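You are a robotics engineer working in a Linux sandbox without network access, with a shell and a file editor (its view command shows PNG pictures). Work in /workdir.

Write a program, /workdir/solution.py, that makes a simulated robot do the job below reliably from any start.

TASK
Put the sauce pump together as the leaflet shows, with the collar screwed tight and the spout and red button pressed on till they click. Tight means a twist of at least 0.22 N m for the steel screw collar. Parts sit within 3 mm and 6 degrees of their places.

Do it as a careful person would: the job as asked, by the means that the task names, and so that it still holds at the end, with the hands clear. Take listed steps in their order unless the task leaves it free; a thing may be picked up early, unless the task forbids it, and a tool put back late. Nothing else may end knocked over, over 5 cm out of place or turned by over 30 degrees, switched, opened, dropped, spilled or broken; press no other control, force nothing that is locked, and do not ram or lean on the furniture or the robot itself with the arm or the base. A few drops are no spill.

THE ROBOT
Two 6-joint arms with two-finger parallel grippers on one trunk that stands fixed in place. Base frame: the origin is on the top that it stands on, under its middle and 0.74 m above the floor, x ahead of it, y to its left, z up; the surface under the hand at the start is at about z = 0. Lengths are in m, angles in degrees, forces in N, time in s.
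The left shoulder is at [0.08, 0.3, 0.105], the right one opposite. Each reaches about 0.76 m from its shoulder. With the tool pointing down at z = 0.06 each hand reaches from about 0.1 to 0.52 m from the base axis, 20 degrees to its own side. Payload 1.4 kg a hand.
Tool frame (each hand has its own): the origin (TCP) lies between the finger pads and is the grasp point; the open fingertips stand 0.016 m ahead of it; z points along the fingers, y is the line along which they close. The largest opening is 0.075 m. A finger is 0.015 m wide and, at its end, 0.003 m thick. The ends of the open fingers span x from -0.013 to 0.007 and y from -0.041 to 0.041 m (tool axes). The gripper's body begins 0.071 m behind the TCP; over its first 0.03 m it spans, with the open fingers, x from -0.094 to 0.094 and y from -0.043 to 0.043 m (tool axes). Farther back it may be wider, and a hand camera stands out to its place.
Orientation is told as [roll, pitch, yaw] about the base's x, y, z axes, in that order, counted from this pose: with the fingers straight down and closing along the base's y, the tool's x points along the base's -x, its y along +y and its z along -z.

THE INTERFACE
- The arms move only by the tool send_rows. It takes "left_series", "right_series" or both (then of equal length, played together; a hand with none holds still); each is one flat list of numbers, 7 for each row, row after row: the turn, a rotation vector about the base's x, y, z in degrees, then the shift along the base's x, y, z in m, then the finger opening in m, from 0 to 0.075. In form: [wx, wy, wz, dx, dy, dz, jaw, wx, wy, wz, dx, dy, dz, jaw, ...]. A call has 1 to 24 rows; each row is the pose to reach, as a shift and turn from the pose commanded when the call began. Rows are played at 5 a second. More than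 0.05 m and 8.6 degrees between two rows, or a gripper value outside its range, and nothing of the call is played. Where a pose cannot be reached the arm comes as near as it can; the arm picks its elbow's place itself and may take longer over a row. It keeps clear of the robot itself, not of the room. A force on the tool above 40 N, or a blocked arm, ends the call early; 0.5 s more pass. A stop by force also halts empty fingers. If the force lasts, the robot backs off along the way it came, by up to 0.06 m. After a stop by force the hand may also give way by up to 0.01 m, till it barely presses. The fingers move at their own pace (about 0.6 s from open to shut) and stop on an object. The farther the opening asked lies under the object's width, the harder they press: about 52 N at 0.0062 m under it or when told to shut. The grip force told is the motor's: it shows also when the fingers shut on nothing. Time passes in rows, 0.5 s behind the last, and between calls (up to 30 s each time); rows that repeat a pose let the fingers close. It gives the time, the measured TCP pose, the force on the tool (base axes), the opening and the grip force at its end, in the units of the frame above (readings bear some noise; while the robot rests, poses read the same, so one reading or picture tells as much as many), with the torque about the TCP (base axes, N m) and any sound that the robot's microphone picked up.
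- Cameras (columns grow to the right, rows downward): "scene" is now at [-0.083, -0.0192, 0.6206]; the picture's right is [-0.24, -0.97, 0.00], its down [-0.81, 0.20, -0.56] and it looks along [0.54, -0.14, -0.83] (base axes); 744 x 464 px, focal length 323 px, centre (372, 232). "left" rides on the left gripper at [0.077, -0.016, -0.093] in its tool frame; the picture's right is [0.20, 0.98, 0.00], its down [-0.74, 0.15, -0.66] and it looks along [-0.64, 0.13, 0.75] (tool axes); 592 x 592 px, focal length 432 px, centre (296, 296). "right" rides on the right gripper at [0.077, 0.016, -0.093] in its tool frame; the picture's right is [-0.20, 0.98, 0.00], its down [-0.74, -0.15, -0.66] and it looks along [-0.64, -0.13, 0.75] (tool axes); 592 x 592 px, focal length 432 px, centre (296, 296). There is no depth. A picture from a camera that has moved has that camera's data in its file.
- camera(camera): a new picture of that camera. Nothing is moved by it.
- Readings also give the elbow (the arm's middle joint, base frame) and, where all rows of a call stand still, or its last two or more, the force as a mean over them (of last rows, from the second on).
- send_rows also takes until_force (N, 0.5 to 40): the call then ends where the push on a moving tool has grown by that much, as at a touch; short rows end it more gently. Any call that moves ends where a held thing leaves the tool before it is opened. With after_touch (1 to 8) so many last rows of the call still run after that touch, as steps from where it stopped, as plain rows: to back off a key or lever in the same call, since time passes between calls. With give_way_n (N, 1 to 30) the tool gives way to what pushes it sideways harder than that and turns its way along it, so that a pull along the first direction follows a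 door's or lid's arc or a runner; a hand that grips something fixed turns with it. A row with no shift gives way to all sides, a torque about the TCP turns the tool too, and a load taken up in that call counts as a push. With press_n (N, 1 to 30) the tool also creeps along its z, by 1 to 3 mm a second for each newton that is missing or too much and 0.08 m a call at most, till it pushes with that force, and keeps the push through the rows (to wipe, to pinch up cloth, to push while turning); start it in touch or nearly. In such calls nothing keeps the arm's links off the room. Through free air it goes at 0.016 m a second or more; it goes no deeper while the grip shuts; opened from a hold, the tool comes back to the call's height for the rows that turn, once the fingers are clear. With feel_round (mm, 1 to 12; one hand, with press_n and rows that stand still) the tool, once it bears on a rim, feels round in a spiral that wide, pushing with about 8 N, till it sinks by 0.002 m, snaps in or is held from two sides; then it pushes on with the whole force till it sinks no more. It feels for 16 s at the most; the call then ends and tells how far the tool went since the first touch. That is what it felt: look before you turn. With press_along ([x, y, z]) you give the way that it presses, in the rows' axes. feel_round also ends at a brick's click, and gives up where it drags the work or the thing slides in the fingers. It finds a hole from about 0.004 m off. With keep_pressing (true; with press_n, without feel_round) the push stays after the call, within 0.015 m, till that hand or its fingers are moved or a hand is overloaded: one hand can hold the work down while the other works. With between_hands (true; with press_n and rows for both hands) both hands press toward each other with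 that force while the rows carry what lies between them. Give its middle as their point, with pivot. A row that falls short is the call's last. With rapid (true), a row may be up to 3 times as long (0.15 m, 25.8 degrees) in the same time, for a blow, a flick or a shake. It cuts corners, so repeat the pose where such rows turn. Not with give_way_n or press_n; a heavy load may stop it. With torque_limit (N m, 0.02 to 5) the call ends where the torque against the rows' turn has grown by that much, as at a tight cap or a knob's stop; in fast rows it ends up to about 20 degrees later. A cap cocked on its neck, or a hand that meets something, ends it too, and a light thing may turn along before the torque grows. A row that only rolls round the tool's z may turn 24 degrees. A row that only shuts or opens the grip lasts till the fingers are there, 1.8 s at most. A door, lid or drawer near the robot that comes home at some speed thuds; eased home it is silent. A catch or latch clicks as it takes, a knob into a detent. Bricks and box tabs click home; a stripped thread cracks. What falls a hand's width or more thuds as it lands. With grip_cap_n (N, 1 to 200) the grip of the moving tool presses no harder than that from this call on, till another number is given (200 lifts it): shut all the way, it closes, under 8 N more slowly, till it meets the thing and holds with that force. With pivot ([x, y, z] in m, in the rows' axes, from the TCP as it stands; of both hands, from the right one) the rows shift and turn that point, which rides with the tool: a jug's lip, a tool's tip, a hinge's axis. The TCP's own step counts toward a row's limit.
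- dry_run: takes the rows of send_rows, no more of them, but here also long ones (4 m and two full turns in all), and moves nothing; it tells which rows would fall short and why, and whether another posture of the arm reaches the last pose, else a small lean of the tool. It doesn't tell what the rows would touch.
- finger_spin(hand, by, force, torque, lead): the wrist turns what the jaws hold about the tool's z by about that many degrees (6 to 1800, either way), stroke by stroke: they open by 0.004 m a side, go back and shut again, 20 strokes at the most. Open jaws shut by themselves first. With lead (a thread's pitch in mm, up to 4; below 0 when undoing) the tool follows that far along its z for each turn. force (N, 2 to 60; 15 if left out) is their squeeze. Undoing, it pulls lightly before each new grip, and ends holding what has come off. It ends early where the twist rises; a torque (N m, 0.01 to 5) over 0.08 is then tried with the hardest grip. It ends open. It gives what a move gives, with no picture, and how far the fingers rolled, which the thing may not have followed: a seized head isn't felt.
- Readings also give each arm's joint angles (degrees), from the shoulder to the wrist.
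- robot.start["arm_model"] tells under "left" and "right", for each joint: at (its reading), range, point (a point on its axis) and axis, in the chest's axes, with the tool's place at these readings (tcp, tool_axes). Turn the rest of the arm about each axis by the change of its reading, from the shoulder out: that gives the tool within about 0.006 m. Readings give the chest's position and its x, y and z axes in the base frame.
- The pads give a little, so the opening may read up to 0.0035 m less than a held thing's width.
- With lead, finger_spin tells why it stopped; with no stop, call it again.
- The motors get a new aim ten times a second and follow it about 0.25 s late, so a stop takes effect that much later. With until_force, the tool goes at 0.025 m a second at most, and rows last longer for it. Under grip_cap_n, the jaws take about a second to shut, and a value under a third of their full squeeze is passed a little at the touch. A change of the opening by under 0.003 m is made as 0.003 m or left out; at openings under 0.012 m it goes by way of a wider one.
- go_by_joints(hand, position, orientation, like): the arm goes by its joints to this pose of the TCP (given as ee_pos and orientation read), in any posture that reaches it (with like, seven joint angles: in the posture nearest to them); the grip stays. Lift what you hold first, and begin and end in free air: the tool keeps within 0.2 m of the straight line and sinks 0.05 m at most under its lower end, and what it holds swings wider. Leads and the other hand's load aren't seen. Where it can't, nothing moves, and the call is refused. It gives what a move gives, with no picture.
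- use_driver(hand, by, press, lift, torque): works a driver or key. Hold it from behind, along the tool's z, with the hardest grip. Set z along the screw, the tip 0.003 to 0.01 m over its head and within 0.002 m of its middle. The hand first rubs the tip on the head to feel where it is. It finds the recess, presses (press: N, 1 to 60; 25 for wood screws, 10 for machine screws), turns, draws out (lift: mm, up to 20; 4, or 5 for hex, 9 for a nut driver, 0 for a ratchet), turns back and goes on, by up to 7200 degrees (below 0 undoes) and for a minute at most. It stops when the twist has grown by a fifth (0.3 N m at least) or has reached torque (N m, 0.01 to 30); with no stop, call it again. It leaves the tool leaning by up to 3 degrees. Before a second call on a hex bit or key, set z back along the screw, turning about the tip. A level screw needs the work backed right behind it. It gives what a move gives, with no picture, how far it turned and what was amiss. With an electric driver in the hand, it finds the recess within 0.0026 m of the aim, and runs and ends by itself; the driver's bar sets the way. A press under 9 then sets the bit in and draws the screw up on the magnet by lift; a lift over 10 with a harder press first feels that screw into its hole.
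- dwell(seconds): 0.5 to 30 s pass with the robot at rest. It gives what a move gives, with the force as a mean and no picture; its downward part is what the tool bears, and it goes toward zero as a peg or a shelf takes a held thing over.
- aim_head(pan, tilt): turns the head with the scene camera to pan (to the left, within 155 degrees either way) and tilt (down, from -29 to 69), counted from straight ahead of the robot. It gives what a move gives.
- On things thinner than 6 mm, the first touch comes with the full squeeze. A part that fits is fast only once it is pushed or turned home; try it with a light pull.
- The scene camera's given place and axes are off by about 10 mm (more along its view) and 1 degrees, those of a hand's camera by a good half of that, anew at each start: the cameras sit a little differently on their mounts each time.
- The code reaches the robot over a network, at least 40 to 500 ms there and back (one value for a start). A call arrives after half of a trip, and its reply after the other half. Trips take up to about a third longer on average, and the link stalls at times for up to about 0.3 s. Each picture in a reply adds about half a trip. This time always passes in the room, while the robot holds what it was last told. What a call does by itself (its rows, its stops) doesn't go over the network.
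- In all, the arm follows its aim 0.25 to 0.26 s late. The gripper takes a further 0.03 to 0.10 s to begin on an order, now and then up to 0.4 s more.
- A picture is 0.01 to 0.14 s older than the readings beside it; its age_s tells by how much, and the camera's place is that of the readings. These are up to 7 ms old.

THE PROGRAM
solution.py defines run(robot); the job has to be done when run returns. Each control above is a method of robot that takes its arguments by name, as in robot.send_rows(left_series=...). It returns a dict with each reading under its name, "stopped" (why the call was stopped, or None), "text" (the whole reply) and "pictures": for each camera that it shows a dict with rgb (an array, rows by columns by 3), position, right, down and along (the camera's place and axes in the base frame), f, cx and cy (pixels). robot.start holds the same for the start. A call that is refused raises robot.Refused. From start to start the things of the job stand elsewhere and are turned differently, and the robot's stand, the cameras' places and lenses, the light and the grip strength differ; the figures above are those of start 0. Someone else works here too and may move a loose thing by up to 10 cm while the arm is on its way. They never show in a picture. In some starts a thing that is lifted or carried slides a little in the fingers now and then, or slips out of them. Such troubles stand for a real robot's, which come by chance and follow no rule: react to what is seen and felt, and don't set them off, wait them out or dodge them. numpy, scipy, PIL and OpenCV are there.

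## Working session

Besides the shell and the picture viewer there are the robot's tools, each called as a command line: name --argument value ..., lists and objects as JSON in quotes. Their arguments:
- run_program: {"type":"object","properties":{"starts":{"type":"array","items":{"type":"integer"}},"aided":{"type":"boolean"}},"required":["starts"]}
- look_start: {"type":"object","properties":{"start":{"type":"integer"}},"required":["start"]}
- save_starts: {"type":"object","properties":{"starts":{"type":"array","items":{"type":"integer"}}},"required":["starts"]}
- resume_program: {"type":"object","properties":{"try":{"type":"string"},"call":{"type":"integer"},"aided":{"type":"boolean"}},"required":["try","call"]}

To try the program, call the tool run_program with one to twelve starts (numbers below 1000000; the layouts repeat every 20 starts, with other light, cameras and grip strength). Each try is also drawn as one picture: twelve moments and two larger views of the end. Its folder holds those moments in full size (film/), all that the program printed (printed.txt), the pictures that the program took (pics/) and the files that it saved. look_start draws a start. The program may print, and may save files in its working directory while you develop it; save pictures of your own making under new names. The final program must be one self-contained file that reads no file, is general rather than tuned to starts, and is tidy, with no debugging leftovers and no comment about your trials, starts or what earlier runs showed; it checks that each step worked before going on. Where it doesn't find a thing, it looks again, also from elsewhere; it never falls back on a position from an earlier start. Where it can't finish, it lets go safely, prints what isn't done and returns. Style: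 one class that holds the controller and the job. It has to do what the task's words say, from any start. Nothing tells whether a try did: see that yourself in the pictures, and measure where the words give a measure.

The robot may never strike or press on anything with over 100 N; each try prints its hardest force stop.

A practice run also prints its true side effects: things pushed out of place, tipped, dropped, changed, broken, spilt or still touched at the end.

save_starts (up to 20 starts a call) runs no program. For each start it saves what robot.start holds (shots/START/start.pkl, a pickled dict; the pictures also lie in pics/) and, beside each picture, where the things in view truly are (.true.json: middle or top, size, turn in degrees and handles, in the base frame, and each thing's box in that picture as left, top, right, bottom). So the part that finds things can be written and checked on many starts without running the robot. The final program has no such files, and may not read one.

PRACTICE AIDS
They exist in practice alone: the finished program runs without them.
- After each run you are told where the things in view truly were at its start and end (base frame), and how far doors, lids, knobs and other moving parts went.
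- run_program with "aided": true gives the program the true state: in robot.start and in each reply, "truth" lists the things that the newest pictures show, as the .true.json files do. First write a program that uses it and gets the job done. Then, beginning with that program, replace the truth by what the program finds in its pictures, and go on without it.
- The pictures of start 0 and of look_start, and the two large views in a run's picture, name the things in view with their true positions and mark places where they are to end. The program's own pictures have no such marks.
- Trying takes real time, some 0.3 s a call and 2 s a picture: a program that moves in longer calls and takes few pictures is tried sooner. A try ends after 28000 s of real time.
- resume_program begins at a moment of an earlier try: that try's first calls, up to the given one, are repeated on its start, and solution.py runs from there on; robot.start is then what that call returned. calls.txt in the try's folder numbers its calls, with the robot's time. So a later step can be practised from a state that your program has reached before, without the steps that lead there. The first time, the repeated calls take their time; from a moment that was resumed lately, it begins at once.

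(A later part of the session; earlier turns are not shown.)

View /workdir/v/m.png

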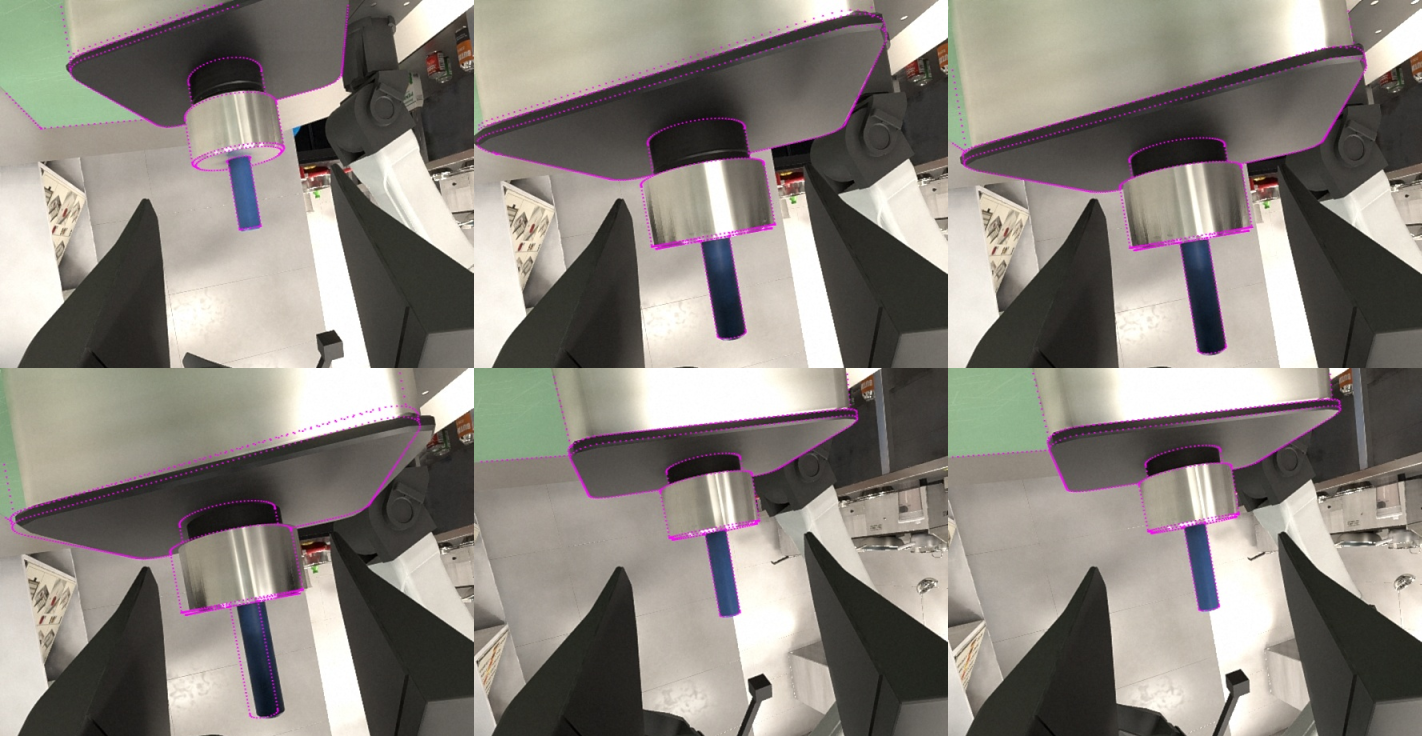

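```bash
cd /workdir; ls; wc -l src/*.py; cat src/a_geom.py
```

```text
__pycache__
build.py
cams.pkl
cams2.pkl
core.py
data.py
dev.py
devlog.py
dv.sh
ed.py
exp
exp0.py
fing.pkl
fing.py
kin.py
lg.py
mk.sh
mont.py
pics
rp.py
runs
sh.pkl
sh.py
shots
solution.py
src
start0
t1.py
t2.py
t3.py
t4.py
t5.py
t6.py
t7.py
t_cal.py
t_find.py
t_mount.py
t_plan.py
t_servo.py
t_slip.py
t_x.py
t_y.py
tr.py
v
vis0.py
viz.py
  393 src/a_geom.py
  383 src/b_vision.py
  147 src/c_motion.py
  263 src/d_see.py
  142 src/e_plan.py
  100 src/f_job.py
  141 src/g_parts.py
  193 src/h_job.py
 1762 total
"""Put a sauce pump together with two arms: jar, lid, barrel, ball, spring, piston, collar, spout, button.

Things are found by fitting their known shapes to the edges in the pictures. The same fits calibrate
the arms, and steer each part over its place while the idle hand watches from the side.
Poses are 4 x 4 matrices, lengths are in m and angles in degrees.
"""
from collections import namedtuple
from functools import lru_cache
from itertools import islice, product
from types import SimpleNamespace

import cv2
import numpy as np
from numpy.linalg import inv, norm
from scipy.optimize import least_squares
from scipy.spatial.distance import cdist
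from scipy.spatial.transform import Rotation

X, Y, Z = np.eye(3)
SIDE = {"left": 1, "right": -1}
OTHER = {"left": "right", "right": "left"}


# ---------------------------------------------------------------------------------------------- poses

def unit(v):
    return np.asarray(v, float) / (norm(v, axis=-1, keepdims=True) + 1e-12)


def pose(place=(0, 0, 0), turn=np.eye(3)):
    """A pose, or a stack of them, from a place and a rotation matrix."""
    place, turn = np.asarray(place, float), np.asarray(turn, float)
    out = np.zeros(np.broadcast_shapes(place.shape[:-1], turn.shape[:-2]) + (4, 4))
    out[..., :3, :3], out[..., :3, 3], out[..., 3, 3] = turn, place, 1
    return out


def spin(axis, degrees):
    """The rotation about an axis by an angle, or a stack of them."""
    x, y, z = unit(axis)
    cross = np.array([[0, -z, y], [z, 0, -x], [-y, x, 0]])
    angle = np.radians(degrees)[..., None, None]
    return np.eye(3) + np.sin(angle) * cross + (1 - np.cos(angle)) * (cross @ cross)


def turned(axis, degrees):
    return pose(turn=spin(axis, degrees))


def turn_of(vector):
    return Rotation.from_rotvec(vector, degrees=True).as_matrix()


def vector_of(turn):
    return Rotation.from_matrix(turn[..., :3, :3]).as_rotvec(degrees=True)


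def carry(frame, points):
    """Points given in a frame, or in each of a stack of frames, as seen from outside."""
    points = np.asarray(points, float)
    origin = frame[..., :3, 3] if points.ndim == 1 else frame[..., None, :3, 3]
    return points @ np.swapaxes(frame[..., :3, :3], -1, -2) + origin


def nudged(frame, step, pivot=(0, 0, 0)):
    """The frame shifted by step[:3] and turned by step[3:] about one of its points, in the outer axes."""
    centre = carry(frame, pivot)
    return pose(centre + step[..., :3], turn_of(step[..., 3:])) @ pose(-centre) @ frame


def between(first, last, share):
    """The poses at these shares of the straight way from one pose to another."""
    share = np.asarray(share, float)
    twist = vector_of(last[:3, :3] @ first[:3, :3].T)
    return pose(first[:3, 3] + share[..., None] * (last - first)[:3, 3], spin(twist, share * norm(twist)) @ first[:3, :3])


def bearing(direction):
    return np.degrees(np.arctan2(direction[..., 1], direction[..., 0]))


def slant(frame):
    return np.degrees(np.arccos(np.clip(frame[..., 2, 2], -1, 1)))


def wrapped(degrees, period=360):
    return (degrees + period / 2) % period - period / 2


def tool_turn(azimuth, lean):
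    """The tool's axes when its fingers point down, leaning towards an azimuth with the camera behind."""
    return spin(Z, np.asarray(azimuth, float)) @ spin(Y, -np.asarray(lean, float)) @ np.diag([-1., 1, -1])


# ----------------------------------------------------------------------------------------------- arms

UPPER_ARM, FOREARM, FOREARM_RISE, WRIST = 0.264, 0.245, 0.060, 0.074
SHOULDER = np.array([0.02, 0, 0.105])
TOOL = pose((0.1663, 0, -0.0441), spin(Y, 90))
JOINT_LOW = np.array([-140, -86, -66, -86, -80, -115.])
JOINT_HIGH = np.array([140, 116, 83, 86, 80, 115.])
LINK_RADII = np.repeat([0.04, 0.048, 0.053, 0.034, 0.04], [1, 1, 2, 7, 11])


def arm_foot(hand):
    return np.array([0.06, 0.3 * SIDE[hand], 0])


def forward(joints):
    """The tool's pose, and the places of shoulder, elbow and the two wrist joints, from the arm's foot."""
    q = np.asarray(joints, float)
    shoulder = turned(Z, q[..., 0]) @ pose(SHOULDER, spin(Y, q[..., 1]))
    elbow = shoulder @ pose(UPPER_ARM * Z, spin(Y, q[..., 2]))
    wrist = elbow @ pose((FOREARM, 0, FOREARM_RISE), spin(Y, q[..., 3]))
    hand = wrist @ pose(WRIST * X, spin(Z, q[..., 4]) @ spin(X, q[..., 5]))
    return hand @ TOOL, np.stack([link[..., :3, 3] for link in (shoulder, elbow, wrist, hand)], -2)


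def inverse(tool):
    """The joint angles for a tool pose given from the arm's foot; NaN where it is too far."""
    hand = tool @ inv(TOOL)
    swing = bearing(hand[..., :3, 3])
    hand = turned(Z, -swing) @ hand
    pitch = np.arctan2(-hand[..., 2, 0], hand[..., 0, 0])
    yaw = np.arcsin(np.clip(hand[..., 1, 0], -1, 1))
    roll = np.arctan2(-hand[..., 1, 2], hand[..., 1, 1])
    out = hand[..., 0, 3] - WRIST * np.cos(pitch) - SHOULDER[0]
    up = hand[..., 2, 3] + WRIST * np.sin(pitch) - SHOULDER[2]
    length = np.hypot(FOREARM, FOREARM_RISE)
    cosine = (out ** 2 + up ** 2 - UPPER_ARM ** 2 - length ** 2) / (2 * UPPER_ARM * length)
    bend = np.arccos(np.where(np.abs(cosine) < 1, cosine, np.nan))
    shoulder = np.arctan2(out, up) - np.arctan2(length * np.sin(bend), UPPER_ARM + length * np.cos(bend))
    elbow = bend - np.arctan2(FOREARM, FOREARM_RISE)
    angles = np.degrees([shoulder, elbow, pitch - shoulder - elbow, yaw, roll])
    return np.stack([swing, *wrapped(angles)], -1)


def joint_room(joints):
    """Degrees left to the nearest end of a joint's range; negative where the pose is out of reach."""
    return np.nan_to_num(np.minimum(joints - JOINT_LOW, JOINT_HIGH - joints).min(-1), nan=-99)


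def joint_way(stops, step):
    """Joint angles along straight legs between the stops, so close that the tool goes a step at the most."""
    way = [np.array(stops[:1])]
    for first, last in zip(stops, stops[1:]):
        tools = forward(np.linspace(first, last, 11))[0]
        shift = norm(np.diff(tools[:, :3, 3], axis=0), axis=1).max()
        turn = norm(vector_of(tools[1:] @ inv(tools[:-1])), axis=1).max()
        way.append(np.linspace(first, last, 2 + int(10 * max(shift, turn / 200) / step))[1:])
    return np.vstack(way)


OPEN = 0.075
# Cross-sections of a finger from its tip back: z, highest x, lowest x, inner y, outer y.
FINGER = np.array([[16, 6.3, -4.2, 0.3, 3.1], [8, 7.2, -10.6, 0, 3.9], [-3, 6.9, -20.4, 0.3, 6], [-15, 7.6, -31, 1, 8.1],
                   [-30, 7.4, -44.1, 1.8, 14.7], [-45, 7.5, -56, 2.4, 20.9], [-60, 7.6, -68, 3, 26.6],
                   [-71, 7.6, -80, 3, 28]]) / 1000


def finger_corners(opening):
    """The corners of both fingers' cross-sections in the tool frame: finger, section, corner, xyz."""
    return np.array([[[(row[i], side * (opening / 2 + row[j]), row[0]) for i in (1, 2) for j in (3, 4)]
                      for row in FINGER] for side in (1, -1)])


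def beads(first, last, count, radius):
    return np.c_[np.linspace(first, last, count), np.full(count, radius)]


def body_beads(hand):
    """Spheres (x, y, z, radius) that wrap the gripper's body and its camera, in the tool frame."""
    camera = (0.084, -0.017 * SIDE[hand], -0.101)
    plate = [beads((-0.081, y, -0.086), (0, y, -0.086), 5, 0.016) for y in (-0.031, 0, 0.031)]
    return np.vstack([*plate, beads(camera, camera, 1, 0.017), beads((-0.01, 0, -0.125), camera, 8, 0.008),
                      beads((-0.044, 0, -0.115), (-0.044, 0, -0.166), 3, 0.037)])


def finger_points(opening):
    """Points on both fingers, in the tool frame."""
    corners = finger_corners(opening)
    edges = np.concatenate([corners, (corners[:, 1:] + corners[:, :-1]) / 2], 1)
    faces = [edges[:, 2:, :2] * share + edges[:, 2:, 2:] * (1 - share) for share in (1 / 3, 2 / 3)]
    return np.vstack([points.reshape(-1, 3) for points in (edges, *faces)])


def thinned(radii):
    """Which spheres to keep for a rough test: all that have a size, and a third of the bare points."""
    return (radii > 0) | (np.arange(len(radii)) % 3 == 0)


def link_beads(places):
    """Spheres that wrap an arm's foot, upper arm, forearm and wrist, from the places of its joints."""
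    ends = np.concatenate([places[..., :1, :] * (1, 1, 0), places], -2)
    parts = [np.linspace(ends[..., k, :], ends[..., k + 1, :], count, axis=-2) for k, count in enumerate((3, 8, 8, 3))]
    centres = np.concatenate(parts, -2)
    return np.concatenate([centres, 0 * centres[..., :1] + LINK_RADII[:, None]], -1)


def own_gap(spheres, tools, places):
    """The least gap from spheres that ride on a tool to its arm's foot and upper arm, in each of a stack of postures."""
    own = carry(inv(tools), link_beads(places)[:, :11, :3])
    gaps = cdist(own.reshape(-1, 3), spheres[:, :3]) - spheres[:, 3]
    return (gaps.min(1).reshape(len(own), -1) - LINK_RADII[:11]).min(1)


# --------------------------------------------------------------------------------------------- things

# A piece is a rounded rectangle (half sides a and b, grown by radius) drawn out from low to high along z.
Piece = namedtuple("Piece", "radius low high bore a b frame", defaults=(0, 0, 0, None))
BOARD_TOP = 0.012
SHAPES = {
    "board": (Piece(0.001, 0, 0.0114, 0, 0.129, 0.379),),
    "leaflet": (Piece(0.001, -0.001, 0, 0, 0.149, 0.209, pose((0.0748, 0, 0.137), spin(Y, -60))),),
    "jar": (Piece(0.012, 0.002, 0.112, 0.0095, 0.048, 0.038),),
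    "lid": (Piece(0.0085, 0.0005, 0.009, 0, 0.048, 0.038), Piece(0.0197, 0.012, 0.0338, 0.0155),
            Piece(0.014, 0.0092, 0.0118, 0, 0.048, 0.038)),
    "barrel": (Piece(0.015, 0.0008, 0.099), Piece(0.019, 0.0985, 0.105, 0.0124)),
    "rest": (Piece(0.02, 0.0005, 0.0103),),
    "ball": (Piece(0.008, 0, 0.016),),
    "spring": (Piece(0.0116, 0.0003, 0.0543),),
    "piston": (Piece(0.0119, 0.0007, 0.0145), Piece(0.0058, 0.0145, 0.0795)),
    "collar": (Piece(0.0245, 0.0007, 0.0248), Piece(0.023, 0.025, 0.026, 0.0064)),
    "spout": (Piece(0.016, 0.0008, 0.0257), Piece(0.0045, 0.026, 0.0337),
              Piece(0.0045, 0.015, 0.062, frame=pose((0, 0, 0.02), spin(X, 90))),
              Piece(0.0045, 0, 0.018, frame=pose((0, -0.062, 0.02), spin(X, 135)))),
    "button": (Piece(0.02, 0.0008, 0.012), Piece(0.017, 0.0149, 0.015)),
}


# How each part is handled, in the order of the leaflet. seat is the height of its foot over the jar's when it is in
# place. pinch is the height on the part that is gripped, depths tell how far ahead of the TCP that may lie.
Part = namedtuple("Part", "base seat width pinch depths lean")
PARTS = {
    "jar": Part("board", 0, 0.0025, 0.096, (0.004,), 20),
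    "lid": Part("jar", 0.104, 0.0394, 0.0255, (0.007,), 25),
    "barrel": Part("lid", 0.041, 0.038, 0.102, (0.008, 0.0115), 35),
    "ball": Part("barrel", 0.047, 0.016, 0.008, (0.0115,), 25),
    "spring": Part("barrel", 0.063, 0.024, 0.042, (0.004, 0.0115), 35),
    "piston": Part("barrel", 0.118, 0.0116, 0.063, (0.002, 0.0115), 35),
    "collar": Part("piston", 0.125, 0.049, 0.0145, (0.007, 0.011, 0.015), 30),
    "spout": Part("piston", 0.184, 0.032, 0.0145, (0.007, 0.011, 0.015), 35),
    "button": Part("spout", 0.21, 0.04, 0.01, (0.0105, 0.013), 35),
}
PERIOD = {"jar": 180, "lid": 180, "spout": 360}  # the turn after which a thing that isn't round looks the same
SLENDER = ("barrel", "spring", "piston")
HOLLOW = {"collar": 0.021}  # how far a part passes over the top of its base before it meets it


def hold(name, azimuth, lean, depth):
    """The tool's pose in the frame of a part that it grips."""
    return pose(Z * PARTS[name].pinch, tool_turn(azimuth, lean)) @ pose(-np.multiply.outer(depth, Z))


@lru_cache(maxsize=16)
def holds(name):
    """All holds of a part, by azimuth and kind, and how well each kind suits it. The jar is held by a wall."""
    part = PARTS[name]
    leans = np.arange(-110, 111, 10) + part.lean % 10 if name in SLENDER else np.arange(-25, 61, 5)
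    leans, depths = np.array(list(product(leans, part.depths))).T
    liking = 1 - np.abs(leans - part.lean) / 200 - (depths - part.depths[0]) * 15
    if name == "jar":
        walls = [turned(Z, 90 * k) @ pose((0.0488, 0.0588)[k % 2] * Y) for k in range(4)]
        return np.array([wall @ hold(name, azimuth, leans, depths) for wall in walls for azimuth in (0, 180)]), liking
    grid = hold(name, np.arange(0, 360, 10)[:, None], leans, depths)
    if name == "spout":
        liking = liking - 0.3 * np.abs(grid[..., 1, 1])
    inner = finger_corners(part.width + 0.004)[:, :5, ::2]
    inner = np.linspace(*np.moveaxis(np.linspace(inner[:, :-1], inner[:, 1:], 4), 3, 0), 10).reshape(-1, 3)
    return grid, liking * (distance(name, carry(grid, inner)).min(-1) > 0.0012)


def gape(name):
    return min(PARTS[name].width + 0.03, OPEN)


def entry(name):
    """The height of a part's foot over the jar's when it is level with the top of its base."""
    return PARTS[PARTS[name].base].seat + 2 * middle(PARTS[name].base)[2]


def release_height(name, held):
    """The height of a part's foot at which it is let go: in its seat, or with the fingers just over its base."""
    tips = carry(held, finger_points(PARTS[name].width))[..., 2].min(-1)
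    return np.maximum(PARTS[name].seat, (entry(name) + 0.004 - tips) * (name in ("ball", *SLENDER)))


def alike(name, frame):
    """A thing's pose, and for the spring also the one with its ends swapped."""
    return [frame, frame @ pose(2 * middle(name), spin(X, 180))] if name == "spring" else [frame]


def middle(name):
    return Z * max(piece.high for piece in SHAPES[name][:2]) / 2


def within(piece, points):
    return points if piece.frame is None else (points - piece.frame[:3, 3]) @ piece.frame[:3, :3]


def without(piece, points):
    return points if piece.frame is None else carry(piece.frame, points)


@lru_cache(maxsize=4096)
def rim(radius, a, b, step):
    """Points about a step apart round a rounded rectangle, and the outward normals there."""
    count = max(3, int(np.pi / 2 * radius / step))
    points, normals = [], []
    for k, (sx, sy) in enumerate(((1, 1), (-1, 1), (-1, -1), (1, -1))):
        angle = (k + (np.arange(count) + 0.5) / count) * np.pi / 2
        normals.append(np.c_[np.cos(angle), np.sin(angle)])
        points.append(normals[-1] * radius + (sx * a, sy * b))
        half, out = (a, b)[k % 2], np.array(((0, 1), (-1, 0), (0, -1), (1, 0))[k], float)
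        along = np.linspace(-half, half, 2 * int(2 * half / step) + 1)[1::2]
        normals.append(np.tile(out, (len(along), 1)))
        points.append(out * ((b, a)[k % 2] + radius) + along[:, None] * np.abs(out[::-1]))
    return np.vstack(points), np.vstack(normals)


def at_height(points, height):
    return np.column_stack([points, np.full(len(points), height)])


@lru_cache(maxsize=64)
def skin(name):
    """Points on a thing's surface, one array for each piece."""
    out = []
    for piece in SHAPES[name]:
        ring = rim(piece.radius, piece.a, piece.b, 0.006 + piece.b / 8)[0]
        heights = np.linspace(piece.low, piece.high, 2 + int((piece.high - piece.low) / 0.012))
        out.append(without(piece, np.vstack([at_height(ring, height) for height in heights])))
    return out


@lru_cache(maxsize=64)
def core(name):
    """Points well inside a thing."""
    out = []
    for piece in SHAPES[name]:
        ring = rim(piece.radius, piece.a, piece.b, 0.012 + piece.b / 3)[0] * 0.7
        heights = np.linspace(piece.low, piece.high, 3 + int((piece.high - piece.low) / 0.015))[1:-1]
        out += [without(piece, at_height(ring, height)) for height in heights]
    return np.vstack(out)


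@lru_cache(maxsize=64)
def size(name):
    return norm(np.vstack(skin(name)) - middle(name), axis=1).max()


def distance(name, points, hollow=False):
    """The signed distance from points, given in a thing's frame, to the thing."""
    out = np.inf
    for piece in SHAPES[name]:
        local = within(piece, points)
        x, y = np.abs(local[..., 0]) - piece.a, np.abs(local[..., 1]) - piece.b
        core = np.hypot(np.maximum(x, 0), np.maximum(y, 0)) + np.minimum(np.maximum(x, y), 0)
        side = np.maximum(core - piece.radius, piece.bore - core) if hollow else core - piece.radius
        end = np.maximum(piece.low - local[..., 2], local[..., 2] - piece.high)
        out = np.minimum(out, np.hypot(np.maximum(side, 0), np.maximum(end, 0)) + np.minimum(np.maximum(side, end), 0))
    return out


def floor_under(board, points, inset=0):
    """The height of the board or the table under points."""
    piece, local = SHAPES["board"][0], carry(inv(board), points)
    return BOARD_TOP * (np.abs(local[..., :2]) < np.array([piece.a, piece.b]) + piece.radius - inset).all(-1)


def board_edge(board, point):
    """How far a point lies inside the board's nearest edge, and that edge's outward direction."""
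    piece, local = SHAPES["board"][0], carry(inv(board), point)
    depth = np.array([piece.a, piece.b]) - np.abs(local[:2])
    k = depth.argmin()
    return depth[k], board[:3, k] * np.sign(local[k])


def same_place(name, first, second, slack=1):
    """Whether two poses of a thing are about the same, given its symmetry."""
    step = inv(first) @ second
    tip = min(slant(step), 180 - slant(step)) if name == "spring" else slant(step) * (name != "ball")
    twist = wrapped(bearing(step[:3, 0]), PERIOD[name]) if name in PERIOD else 0
    return max(norm(carry(step, middle(name)) - middle(name)) / 0.005, tip / 10, abs(twist) / 8) < slack


def lowest(name, frame):
    return carry(frame, np.vstack(skin(name)))[..., 2].min(-1) - SHAPES[name][0].low


def laid(name, frame, floor):
    """The pose lowered or raised till the thing's lowest point is at the floor's height."""
    return pose(Z * (floor - lowest(name, frame))[..., None]) @ frame
```

```bash
cd /workdir; cat src/c_motion.py
```

```text
# ------------------------------------------------------------------------------------------ the robot

def stance(hand, swing, reach, height, lean, roll=0):
    """A tool pose told from the arm's foot; swing and roll count towards the other arm."""
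    swing, roll = -SIDE[hand] * swing, -SIDE[hand] * roll
    return pose(arm_foot(hand) + spin(Z, swing) @ (reach * X) + height * Z, tool_turn(swing, lean) @ spin(Z, roll))


PARKED, TUCKED = (0, 0.26, 0.35, 53), (0, 0.15, 0.24, 35)
SURVEY = ((25, 0.22, 0.24, 27, 0), (65, 0.24, 0.23, 27, 40), (62, 0.43, 0.25, 38, 0), (45, 0.31, 0.22, 23, -40))
BACK_OFF, LIFT = pose(-0.06 * Z), pose(0.025 * Z)
WORK_PLACE = (0.28, 0)
HOVER = 0.02
NECK = 0.137 * Z
MAST = beads((0, 0, 0.03), (-0.06, 0, 0.5), 10, 0.06)
STIFFNESS = np.radians([80, 80, 80, 10, 10, 10])  # N m for each degree
FRICTION = np.array([0.1, 0.18, 0.18, 0.16, 0.16, 0.12])
LOOKOUTS = ((10, 0.16, 0.2, 12, 0), (-25, 0.22, 0.22, 20, -30), (60, 0.16, 0.2, 12, 30), (10, 0.36, 0.22, 25, 20),
            (40, 0.42, 0.22, 28, -20))
FINDING_ORDER = ("lid", "jar", "button", "piston", "spout", "barrel", "collar", "rest", "spring")
LANDMARKS = ("board", "leaflet")
SCENE_SPREAD = np.array([0.01, 0.01, 0.015, 1, 1, 1])
ARM_SPREAD = np.array([1, 0.7, 0.7, 5, 1, 3, 0.003, 0.003, 0.003])
PLAY_SPREAD = np.array([0.001, 0.001, 0.001, 0.3, 0.3, 0.3])
DRIFT_SPREAD = np.array([0.5, 0.3, 0.3, 0.4, 0.4, 0.4, 0.002, 0.002, 0.002])
PUMP_SPREAD = np.array([0.003, 0.003, 0, 0, 0, 2])
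SEAT_SPREAD = np.array([0.002, 0.002, 0.003, 2, 2, 2])
THREAD, PITCH = 0.0095, 0.003
TIGHT = 0.3  # N m: the twist asked for, with a margin for the joints' friction


class PumpBuilder:
    """Holds what is known of the arms and the things, and does the job."""

    def __init__(self, robot):
        self.robot, self.reading = robot, robot.start
        self.opening = dict.fromkeys(SIDE, OPEN)
        self.first_joints = {hand: self.joints(hand) for hand in SIDE}
        self.trim = {hand: np.zeros(9) for hand in SIDE}  # six joint offsets and a shift of the arm
        self.calibrated = dict(self.trim)  # the trim that suits all postures
        self.told_mount = {hand: inv(self.read_tool(hand)) @ told_pose(robot.start["pictures"][hand]) for hand in SIDE}
        self.mount = {"scene": np.eye(4), **self.told_mount}
        self.aimed = dict(self.first_joints)  # the joint readings that each arm was last sent to
        self.heading = dict.fromkeys(SIDE, np.zeros(6))  # the way that each joint last turned
        self.things = {}  # name: pose
        self.refuted = {}  # name: poses in which a close look didn't show the thing
        self.built = []  # the names of the parts that are in their places
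        self.load = None  # the hand that holds a part, its name, and its pose in the tool frame
        self.label_vote = 0  # how surely the jar's label is on the side where its pose has it
        self.clicks = 0
        self.failures = 0  # at the present part
        self.chance = np.random.default_rng(0)

    # ---- readings and true poses

    def act(self, control, **arguments):
        self.reading = getattr(self.robot, control)(**arguments)
        self.clicks += any(sound in self.reading.get("heard", "") for sound in ("click", "snap"))
        if self.load and self.reading[self.load.hand + "_width"] < 0.6 * self.load.width - 0.001:
            hand, name, self.load = self.load.hand, self.load.name, None
            raise RuntimeError(f"the {name} slipped out of the {hand} hand")
        return self.reading["stopped"] or "out of reach" in self.reading["text"]

    def read_tool(self, hand):
        turn = Rotation.from_euler("xyz", self.reading[hand + "_orientation"], degrees=True).as_matrix()
        return pose(self.reading[hand + "_ee_pos"], turn @ tool_turn(0, 0))

    def joints(self, hand):
        return inverse(pose(-arm_foot(hand)) @ self.read_tool(hand))

    def shift(self, hand, trim):
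        """The shift that goes with an arm's joint offsets, which leave the start place of the tool about as read."""
        first = self.first_joints[hand]
        return trim[..., 6:] + (forward(first)[0] - forward(first + trim[..., :6])[0])[..., :3, 3]

    def arm(self, hand, joints, step=0):
        """The true tool pose and the true places of the joints at these joint readings."""
        trim = self.trim[hand] + step
        shift, (tool, places) = self.shift(hand, trim), forward(joints + trim[..., :6])
        return pose(arm_foot(hand) + shift) @ tool, arm_foot(hand) + places + shift[..., None, :] * [[0], [0.5], [1], [1]]

    def tool(self, hand):
        return self.arm(hand, self.joints(hand))[0]

    def solve(self, hand, tool):
        """The joint readings at which the tool truly has this pose."""
        return inverse(pose(-arm_foot(hand) - self.shift(hand, self.trim[hand])) @ tool) - self.trim[hand][:6]

    # ---- moves

    def play(self, hand, joints, touching=False, **options):
        """Go through these joint readings, one for each row. Tells whether the robot stopped early.

        In free air the rows count from where the tool has got to, which makes up for the arm's sag; in touch they
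        count from its last aim. Friction holds each joint back by a little, so one that turns round is given that more.
        """
        if np.isnan(joints).any():
            raise RuntimeError(f"the {hand} hand can't reach that far")
        joints = np.clip(joints, JOINT_LOW, JOINT_HIGH)
        joints = joint_way([self.aimed[hand] if touching else self.joints(hand), *joints, joints[-1]], 0.036)[1:]
        for first in range(0, len(joints), 24):
            start = self.aimed[hand] if touching or first else self.joints(hand)
            aims, before = np.array(joints[first:first + 24]), self.heading[hand]
            self.aimed[hand] = aims[-1].copy()
            for aim, change in zip(aims, np.diff([start, *aims], axis=0)):
                self.heading[hand] = np.where(np.abs(change) > 0.08, np.sign(change), self.heading[hand])
                aim += (self.heading[hand] - before) * FRICTION
            now, aims = forward(start)[0], forward(aims)[0]
            rows = np.c_[vector_of(aims @ inv(now)), (aims - now)[:, :3, 3], np.full(len(aims), self.opening[hand])]
            if self.act("send_rows", **{hand + "_series": rows.ravel().tolist()}, **options):
                self.heading[hand], self.aimed[hand] = np.zeros(6), self.joints(hand)
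                self.tell(hand, 'STOPPED')  # dev
                return True
        return False

    def line(self, hand, tools, step, turn=7):
        """Joint readings, a step and a turn apart at the most, that take the tool along straight lines through these poses."""
        way = [tools[0]]
        for goal in tools[1:]:
            count = 1 + int(max(norm((goal - way[-1])[:3, 3]) / step, norm(vector_of(goal @ inv(way[-1]))) / turn))
            way.extend(between(way[-1], goal, np.arange(1, count + 1) / count))
        return self.solve(hand, np.array(way[1:]))

    def glide(self, hand, goal, step=0.025):
        """Move the tool in a straight line through free air."""
        return self.play(hand, self.line(hand, [self.tool(hand), goal], step))

    def press(self, hand, joints, point, forces=0, **options):
        """Go through these joint readings in touch, with one of the tool's points bearing straight down.

        The joints are springs, so each one's aim is set beyond its place by its share of the force.
        """
        places = carry(self.arm(hand, joints[:, None] + np.eye(7)[:, 1:] / 1000)[0], point)
        levers = np.degrees(places[:, :1, 2] - places[:, 1:, 2]) * 1000
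        return self.play(hand, joints + levers * np.reshape(forces, (-1, 1)) / STIFFNESS, True, **options)

    def settle(self, hand, goal, point=(0, 0, 0), within=0.0009):
        """Bring the tool to a pose, and go on correcting till one of its points is within so much of its place."""
        for _ in range(7):
            self.glide(hand, goal, 0.006)
            miss = carry(goal - self.tool(hand), point)
            self.say('   settle', miss * 1000)  # dev
            if norm(miss * (1, 1, 0.5)) < within:
                break
```

```bash
cd /workdir; cat src/h_job.py
```

```text
    def push_home(self):
        """Press the held part down ever harder till it clicks."""
        hand, name, clicks = self.load.hand, self.load.name, self.clicks
        joints, point = self.solve(hand, self.aim(PARTS[name].seat)[None]), self.load.grip[:3, 3]
        for force in (6, 12, 16, 20, 25, 30, 35):
            self.press(hand, joints.repeat(3, 0), point, force)
            self.tell(hand, f'push {force} {self.held()[:3, 3] * 1000}')  # dev
            if self.clicks > clicks:
                break
        self.press(hand, self.joints(hand)[None].repeat(2, 0), point)
        if self.clicks == clicks:
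            raise RuntimeError(f"the {name} doesn't click")

    def inspect(self, name):
        """Look from both hands at a part that has just been let go, and count it as loose if it isn't in its place."""
        views = [self.look(hand) for hand in SIDE]
        self.fit_pump(views, [], {name: SEAT_SPREAD})
        self.read_label(views)
        (share, count), frame = self.shows(views, [name]), inv(self.things["jar"]) @ self.things[name]
        self.say('inspect', name, round(share, 2), count, frame[:3, 3] * 1000, slant(frame).round(1), 'label', round(self.label_vote, 2))  # dev
        self.snap(views, 'inspect_' + name)  # dev
        missing = count > 30 and share < 0.3
        astray = share > 0.5 and (abs(frame[2, 3] - PARTS[name].seat) > 0.0028 or slant(frame) > (2.5 if name == "lid" else 6))
        if missing or astray:
            self.built.remove(name)
            if missing:
                del self.things[name]
            raise RuntimeError(f"the {name} isn't in its place")

    def seat(self):
        """Put the held part, which hangs over the pump, into its place and let it go."""
        name = self.load.name
        height = PARTS[name].seat + THREAD * (name == "collar")
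        depth = max(height - 0.0015, release_height(name, inv(self.load.grip)) * (name in ("ball", *SLENDER)))
        if name == "ball":
            self.steer(depth + 0.005)
        else:
            self.insert()
        if name in ("spout", "button"):
            self.push_home()
        elif self.lower([(depth,)], 0.005) > depth + 0.005:
            raise RuntimeError(f"the {name} is stuck above its place")
        self.built.append(name)
        self.let_go(self.aim(height) @ self.load.grip)
        if name in ("lid", "barrel", "piston"):
            self.inspect(name)

    def stroke(self):
        """The hand that can turn the collar farthest at a time, and its holds along that clockwise stroke."""
        (grid, liking), options = holds("collar"), []
        grid, liking = grid[:, ::3], liking[:, ::3]
        for hand in SIDE:
            tools = pose(self.things["collar"][:3, 3]) @ grid
            ease = np.minimum(*(self.ease(hand, step, OPEN, ("collar",)) for step in (tools, tools @ BACK_OFF)))
            for count in range(4, 13):
                merit = np.min([np.roll(ease, step, 0) for step in range(count)], 0) * liking * count
                first, kind = np.unravel_index(merit.argmax(), merit.shape)
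                options.append((merit.max(), hand, grid[first - np.arange(count), kind]))
        merit, hand, stroke = max(options, key=lambda option: option[0])
        self.say('stroke', hand, round(merit, 1), len(stroke), round(180 - slant(stroke[0])))  # dev
        if merit <= 0:
            raise RuntimeError("no hand can turn the collar")
        return hand, stroke

    def twist(self, hand, tools, force):
        """Turn the gripped collar along these tool poses while pressing it down. Tells whether it has come tight."""
        point = carry(inv(tools[0]), self.things["collar"][:3, 3])
        joints = self.line(hand, tools, 0.005, 4)
        self.press(hand, joints[:1].repeat(2, 0), point, force)
        idle = self.reading[hand + "_wrist_torque"][2]
        stopped = self.press(hand, joints, point, force, torque_limit=TIGHT)
        self.tell(hand, f'twist {idle}')  # dev
        twists = []
        while (stopped or self.reading[hand + "_wrist_torque"][2] > TIGHT) and len(twists) < 3:
            further = nudged(self.tool(hand), np.r_[0, 0, 0, -5 * Z], point)
            self.press(hand, self.line(hand, [self.tool(hand), further], 0.005, 2), point, force)
            twists.append(self.reading[hand + "_wrist_torque"][2] - max(idle, 0))
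            self.tell(hand, 'further')  # dev
        self.press(hand, self.joints(hand)[None].repeat(2, 0), point)
        return len(twists) == 3 and np.median(twists) > TIGHT

    def screw(self):
        """Screw the collar down stroke by stroke till it is tight."""
        hand, stroke = self.stroke()
        self.park(OTHER[hand])
        self.opening[hand], force, tight = OPEN, 6, False
        self.travel(hand, pose(self.things["collar"][:3, 3]) @ stroke[0] @ BACK_OFF)
        self.register(self.look(hand))
        for count in range(30):
            jar, view = self.things["jar"], self.look(hand)
            share = self.fit_pump([view], [], {"collar": SEAT_SPREAD * (0.2, 0.2, 0.5, 0.2, 0.2, 0)})
            self.say('screw', round(share, 2), (inv(self.things['jar']) @ self.things['collar'])[:3, 3] * 1000, (self.things['jar'] - jar)[:2, 3] * 1000, round(bearing(self.things['jar'][:3, 0]), 1))  # dev
            self.snap([view], 'screw')  # dev
            if share < 0.5:
                break
            tools = pose(self.things["collar"][:3, 3]) @ stroke
            self.settle(hand, tools[0], within=0.0012)
            self.grip(hand, 0)
            try:
                tight = self.twist(hand, tools, force)
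            finally:
                self.grip(hand, OPEN)
            if tight:
                break
            above = (inv(jar) @ self.things["collar"])[2, 3] - PARTS["collar"].seat
            self.things["collar"] = pose(-np.clip(above, 0, PITCH * len(stroke) / 36) * Z) @ self.things["collar"]
            self.play(hand, self.solve(hand, tools[::-1]))
        self.withdraw(hand)
        self.park(hand)
        self.find_pump([self.look("scene")], 0.005, 15)
        if not tight:
            raise RuntimeError("the collar isn't tight yet")

    def stand_jar(self):
        """See that the jar stands level and well on the board, where both hands can work on it."""
        for _ in range(4):
            jar = self.things.get("jar")
            if jar is not None and slant(jar) < 2 and board_edge(self.things["board"], jar[:3, 3])[0] > 0.032 \
                    and norm(jar[:2, 3] - WORK_PLACE) < 0.16:
                self.built.append("jar")
                return
            self.set_down(self.take("jar"))
            self.park(*SIDE)
            self.find("jar", [self.look("scene")])
        raise RuntimeError("the jar doesn't stand well")

    def add(self, name):
        """Do what is left of one step of the leaflet."""
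        if not self.things:
            self.survey()
        if name == "jar":
            self.stand_jar()
        for _ in range(4):
            if name not in self.built:
                stopover = None if self.load else self.take(name)
                if stopover is None:
                    self.bring()
                    self.seat()
                else:
                    self.set_down(stopover)
        if name not in self.built:
            raise RuntimeError(f"no hold suits the {name}")
        if name == "collar":
            self.screw()

    def put_aside(self):
        """Set the held part down wherever there is room."""
        hand, name, held = self.load.hand, self.load.name, inv(self.load.grip)
        frames = np.array(list(self.stopovers(name, self.tool(hand)[:2, 3])))
        ease = np.minimum(*(self.ease(hand, frames @ held @ step, gape(name), (name,)) for step in (np.eye(4), BACK_OFF)))
        if ease.any():
            self.set_down(frames[ease.argmax()])

    def recover(self):
        """Get clear after a trouble, and see what has changed."""
        if self.load and self.built and norm(self.held()[:2, 3]) < 0.02:
            self.glide(self.load.hand, self.aim(entry(self.load.name) + HOVER), 0.01)
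        self.park(*SIDE)
        self.review([self.look("scene")])
        if self.load and (self.failures > 1 or self.load.name == "jar"):
            self.put_aside()

    def persist(self, name):
        """Try one step of the leaflet till it is done. Tells whether it is."""
        for self.failures in range(8):
            try:
                if self.failures:
                    self.recover()
                self.add(name)
                self.mark(name)  # dev
                return True
            except (RuntimeError, self.robot.Refused) as trouble:
                print(f"Trouble with the {name}: {trouble}")
                self.say('TROUBLE', name, trouble)  # dev
                self.mark(f'trouble_{self.robot.n}')  # dev
        return False

    def build(self):
        """Do the whole job, and leave the hands empty and clear."""
        self.raise_arms()
        left = list(PARTS)
        while left and self.persist(left[0]):
            left.pop(0)
        try:
            self.recover() if self.load else self.park(*SIDE)
        except (RuntimeError, self.robot.Refused) as trouble:
            print(f"Trouble with getting clear: {trouble}")
        print("Not done: " + ", ".join(left) if left else "The pump is put together.")


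def run(robot):
    PumpBuilder(robot).build()
```

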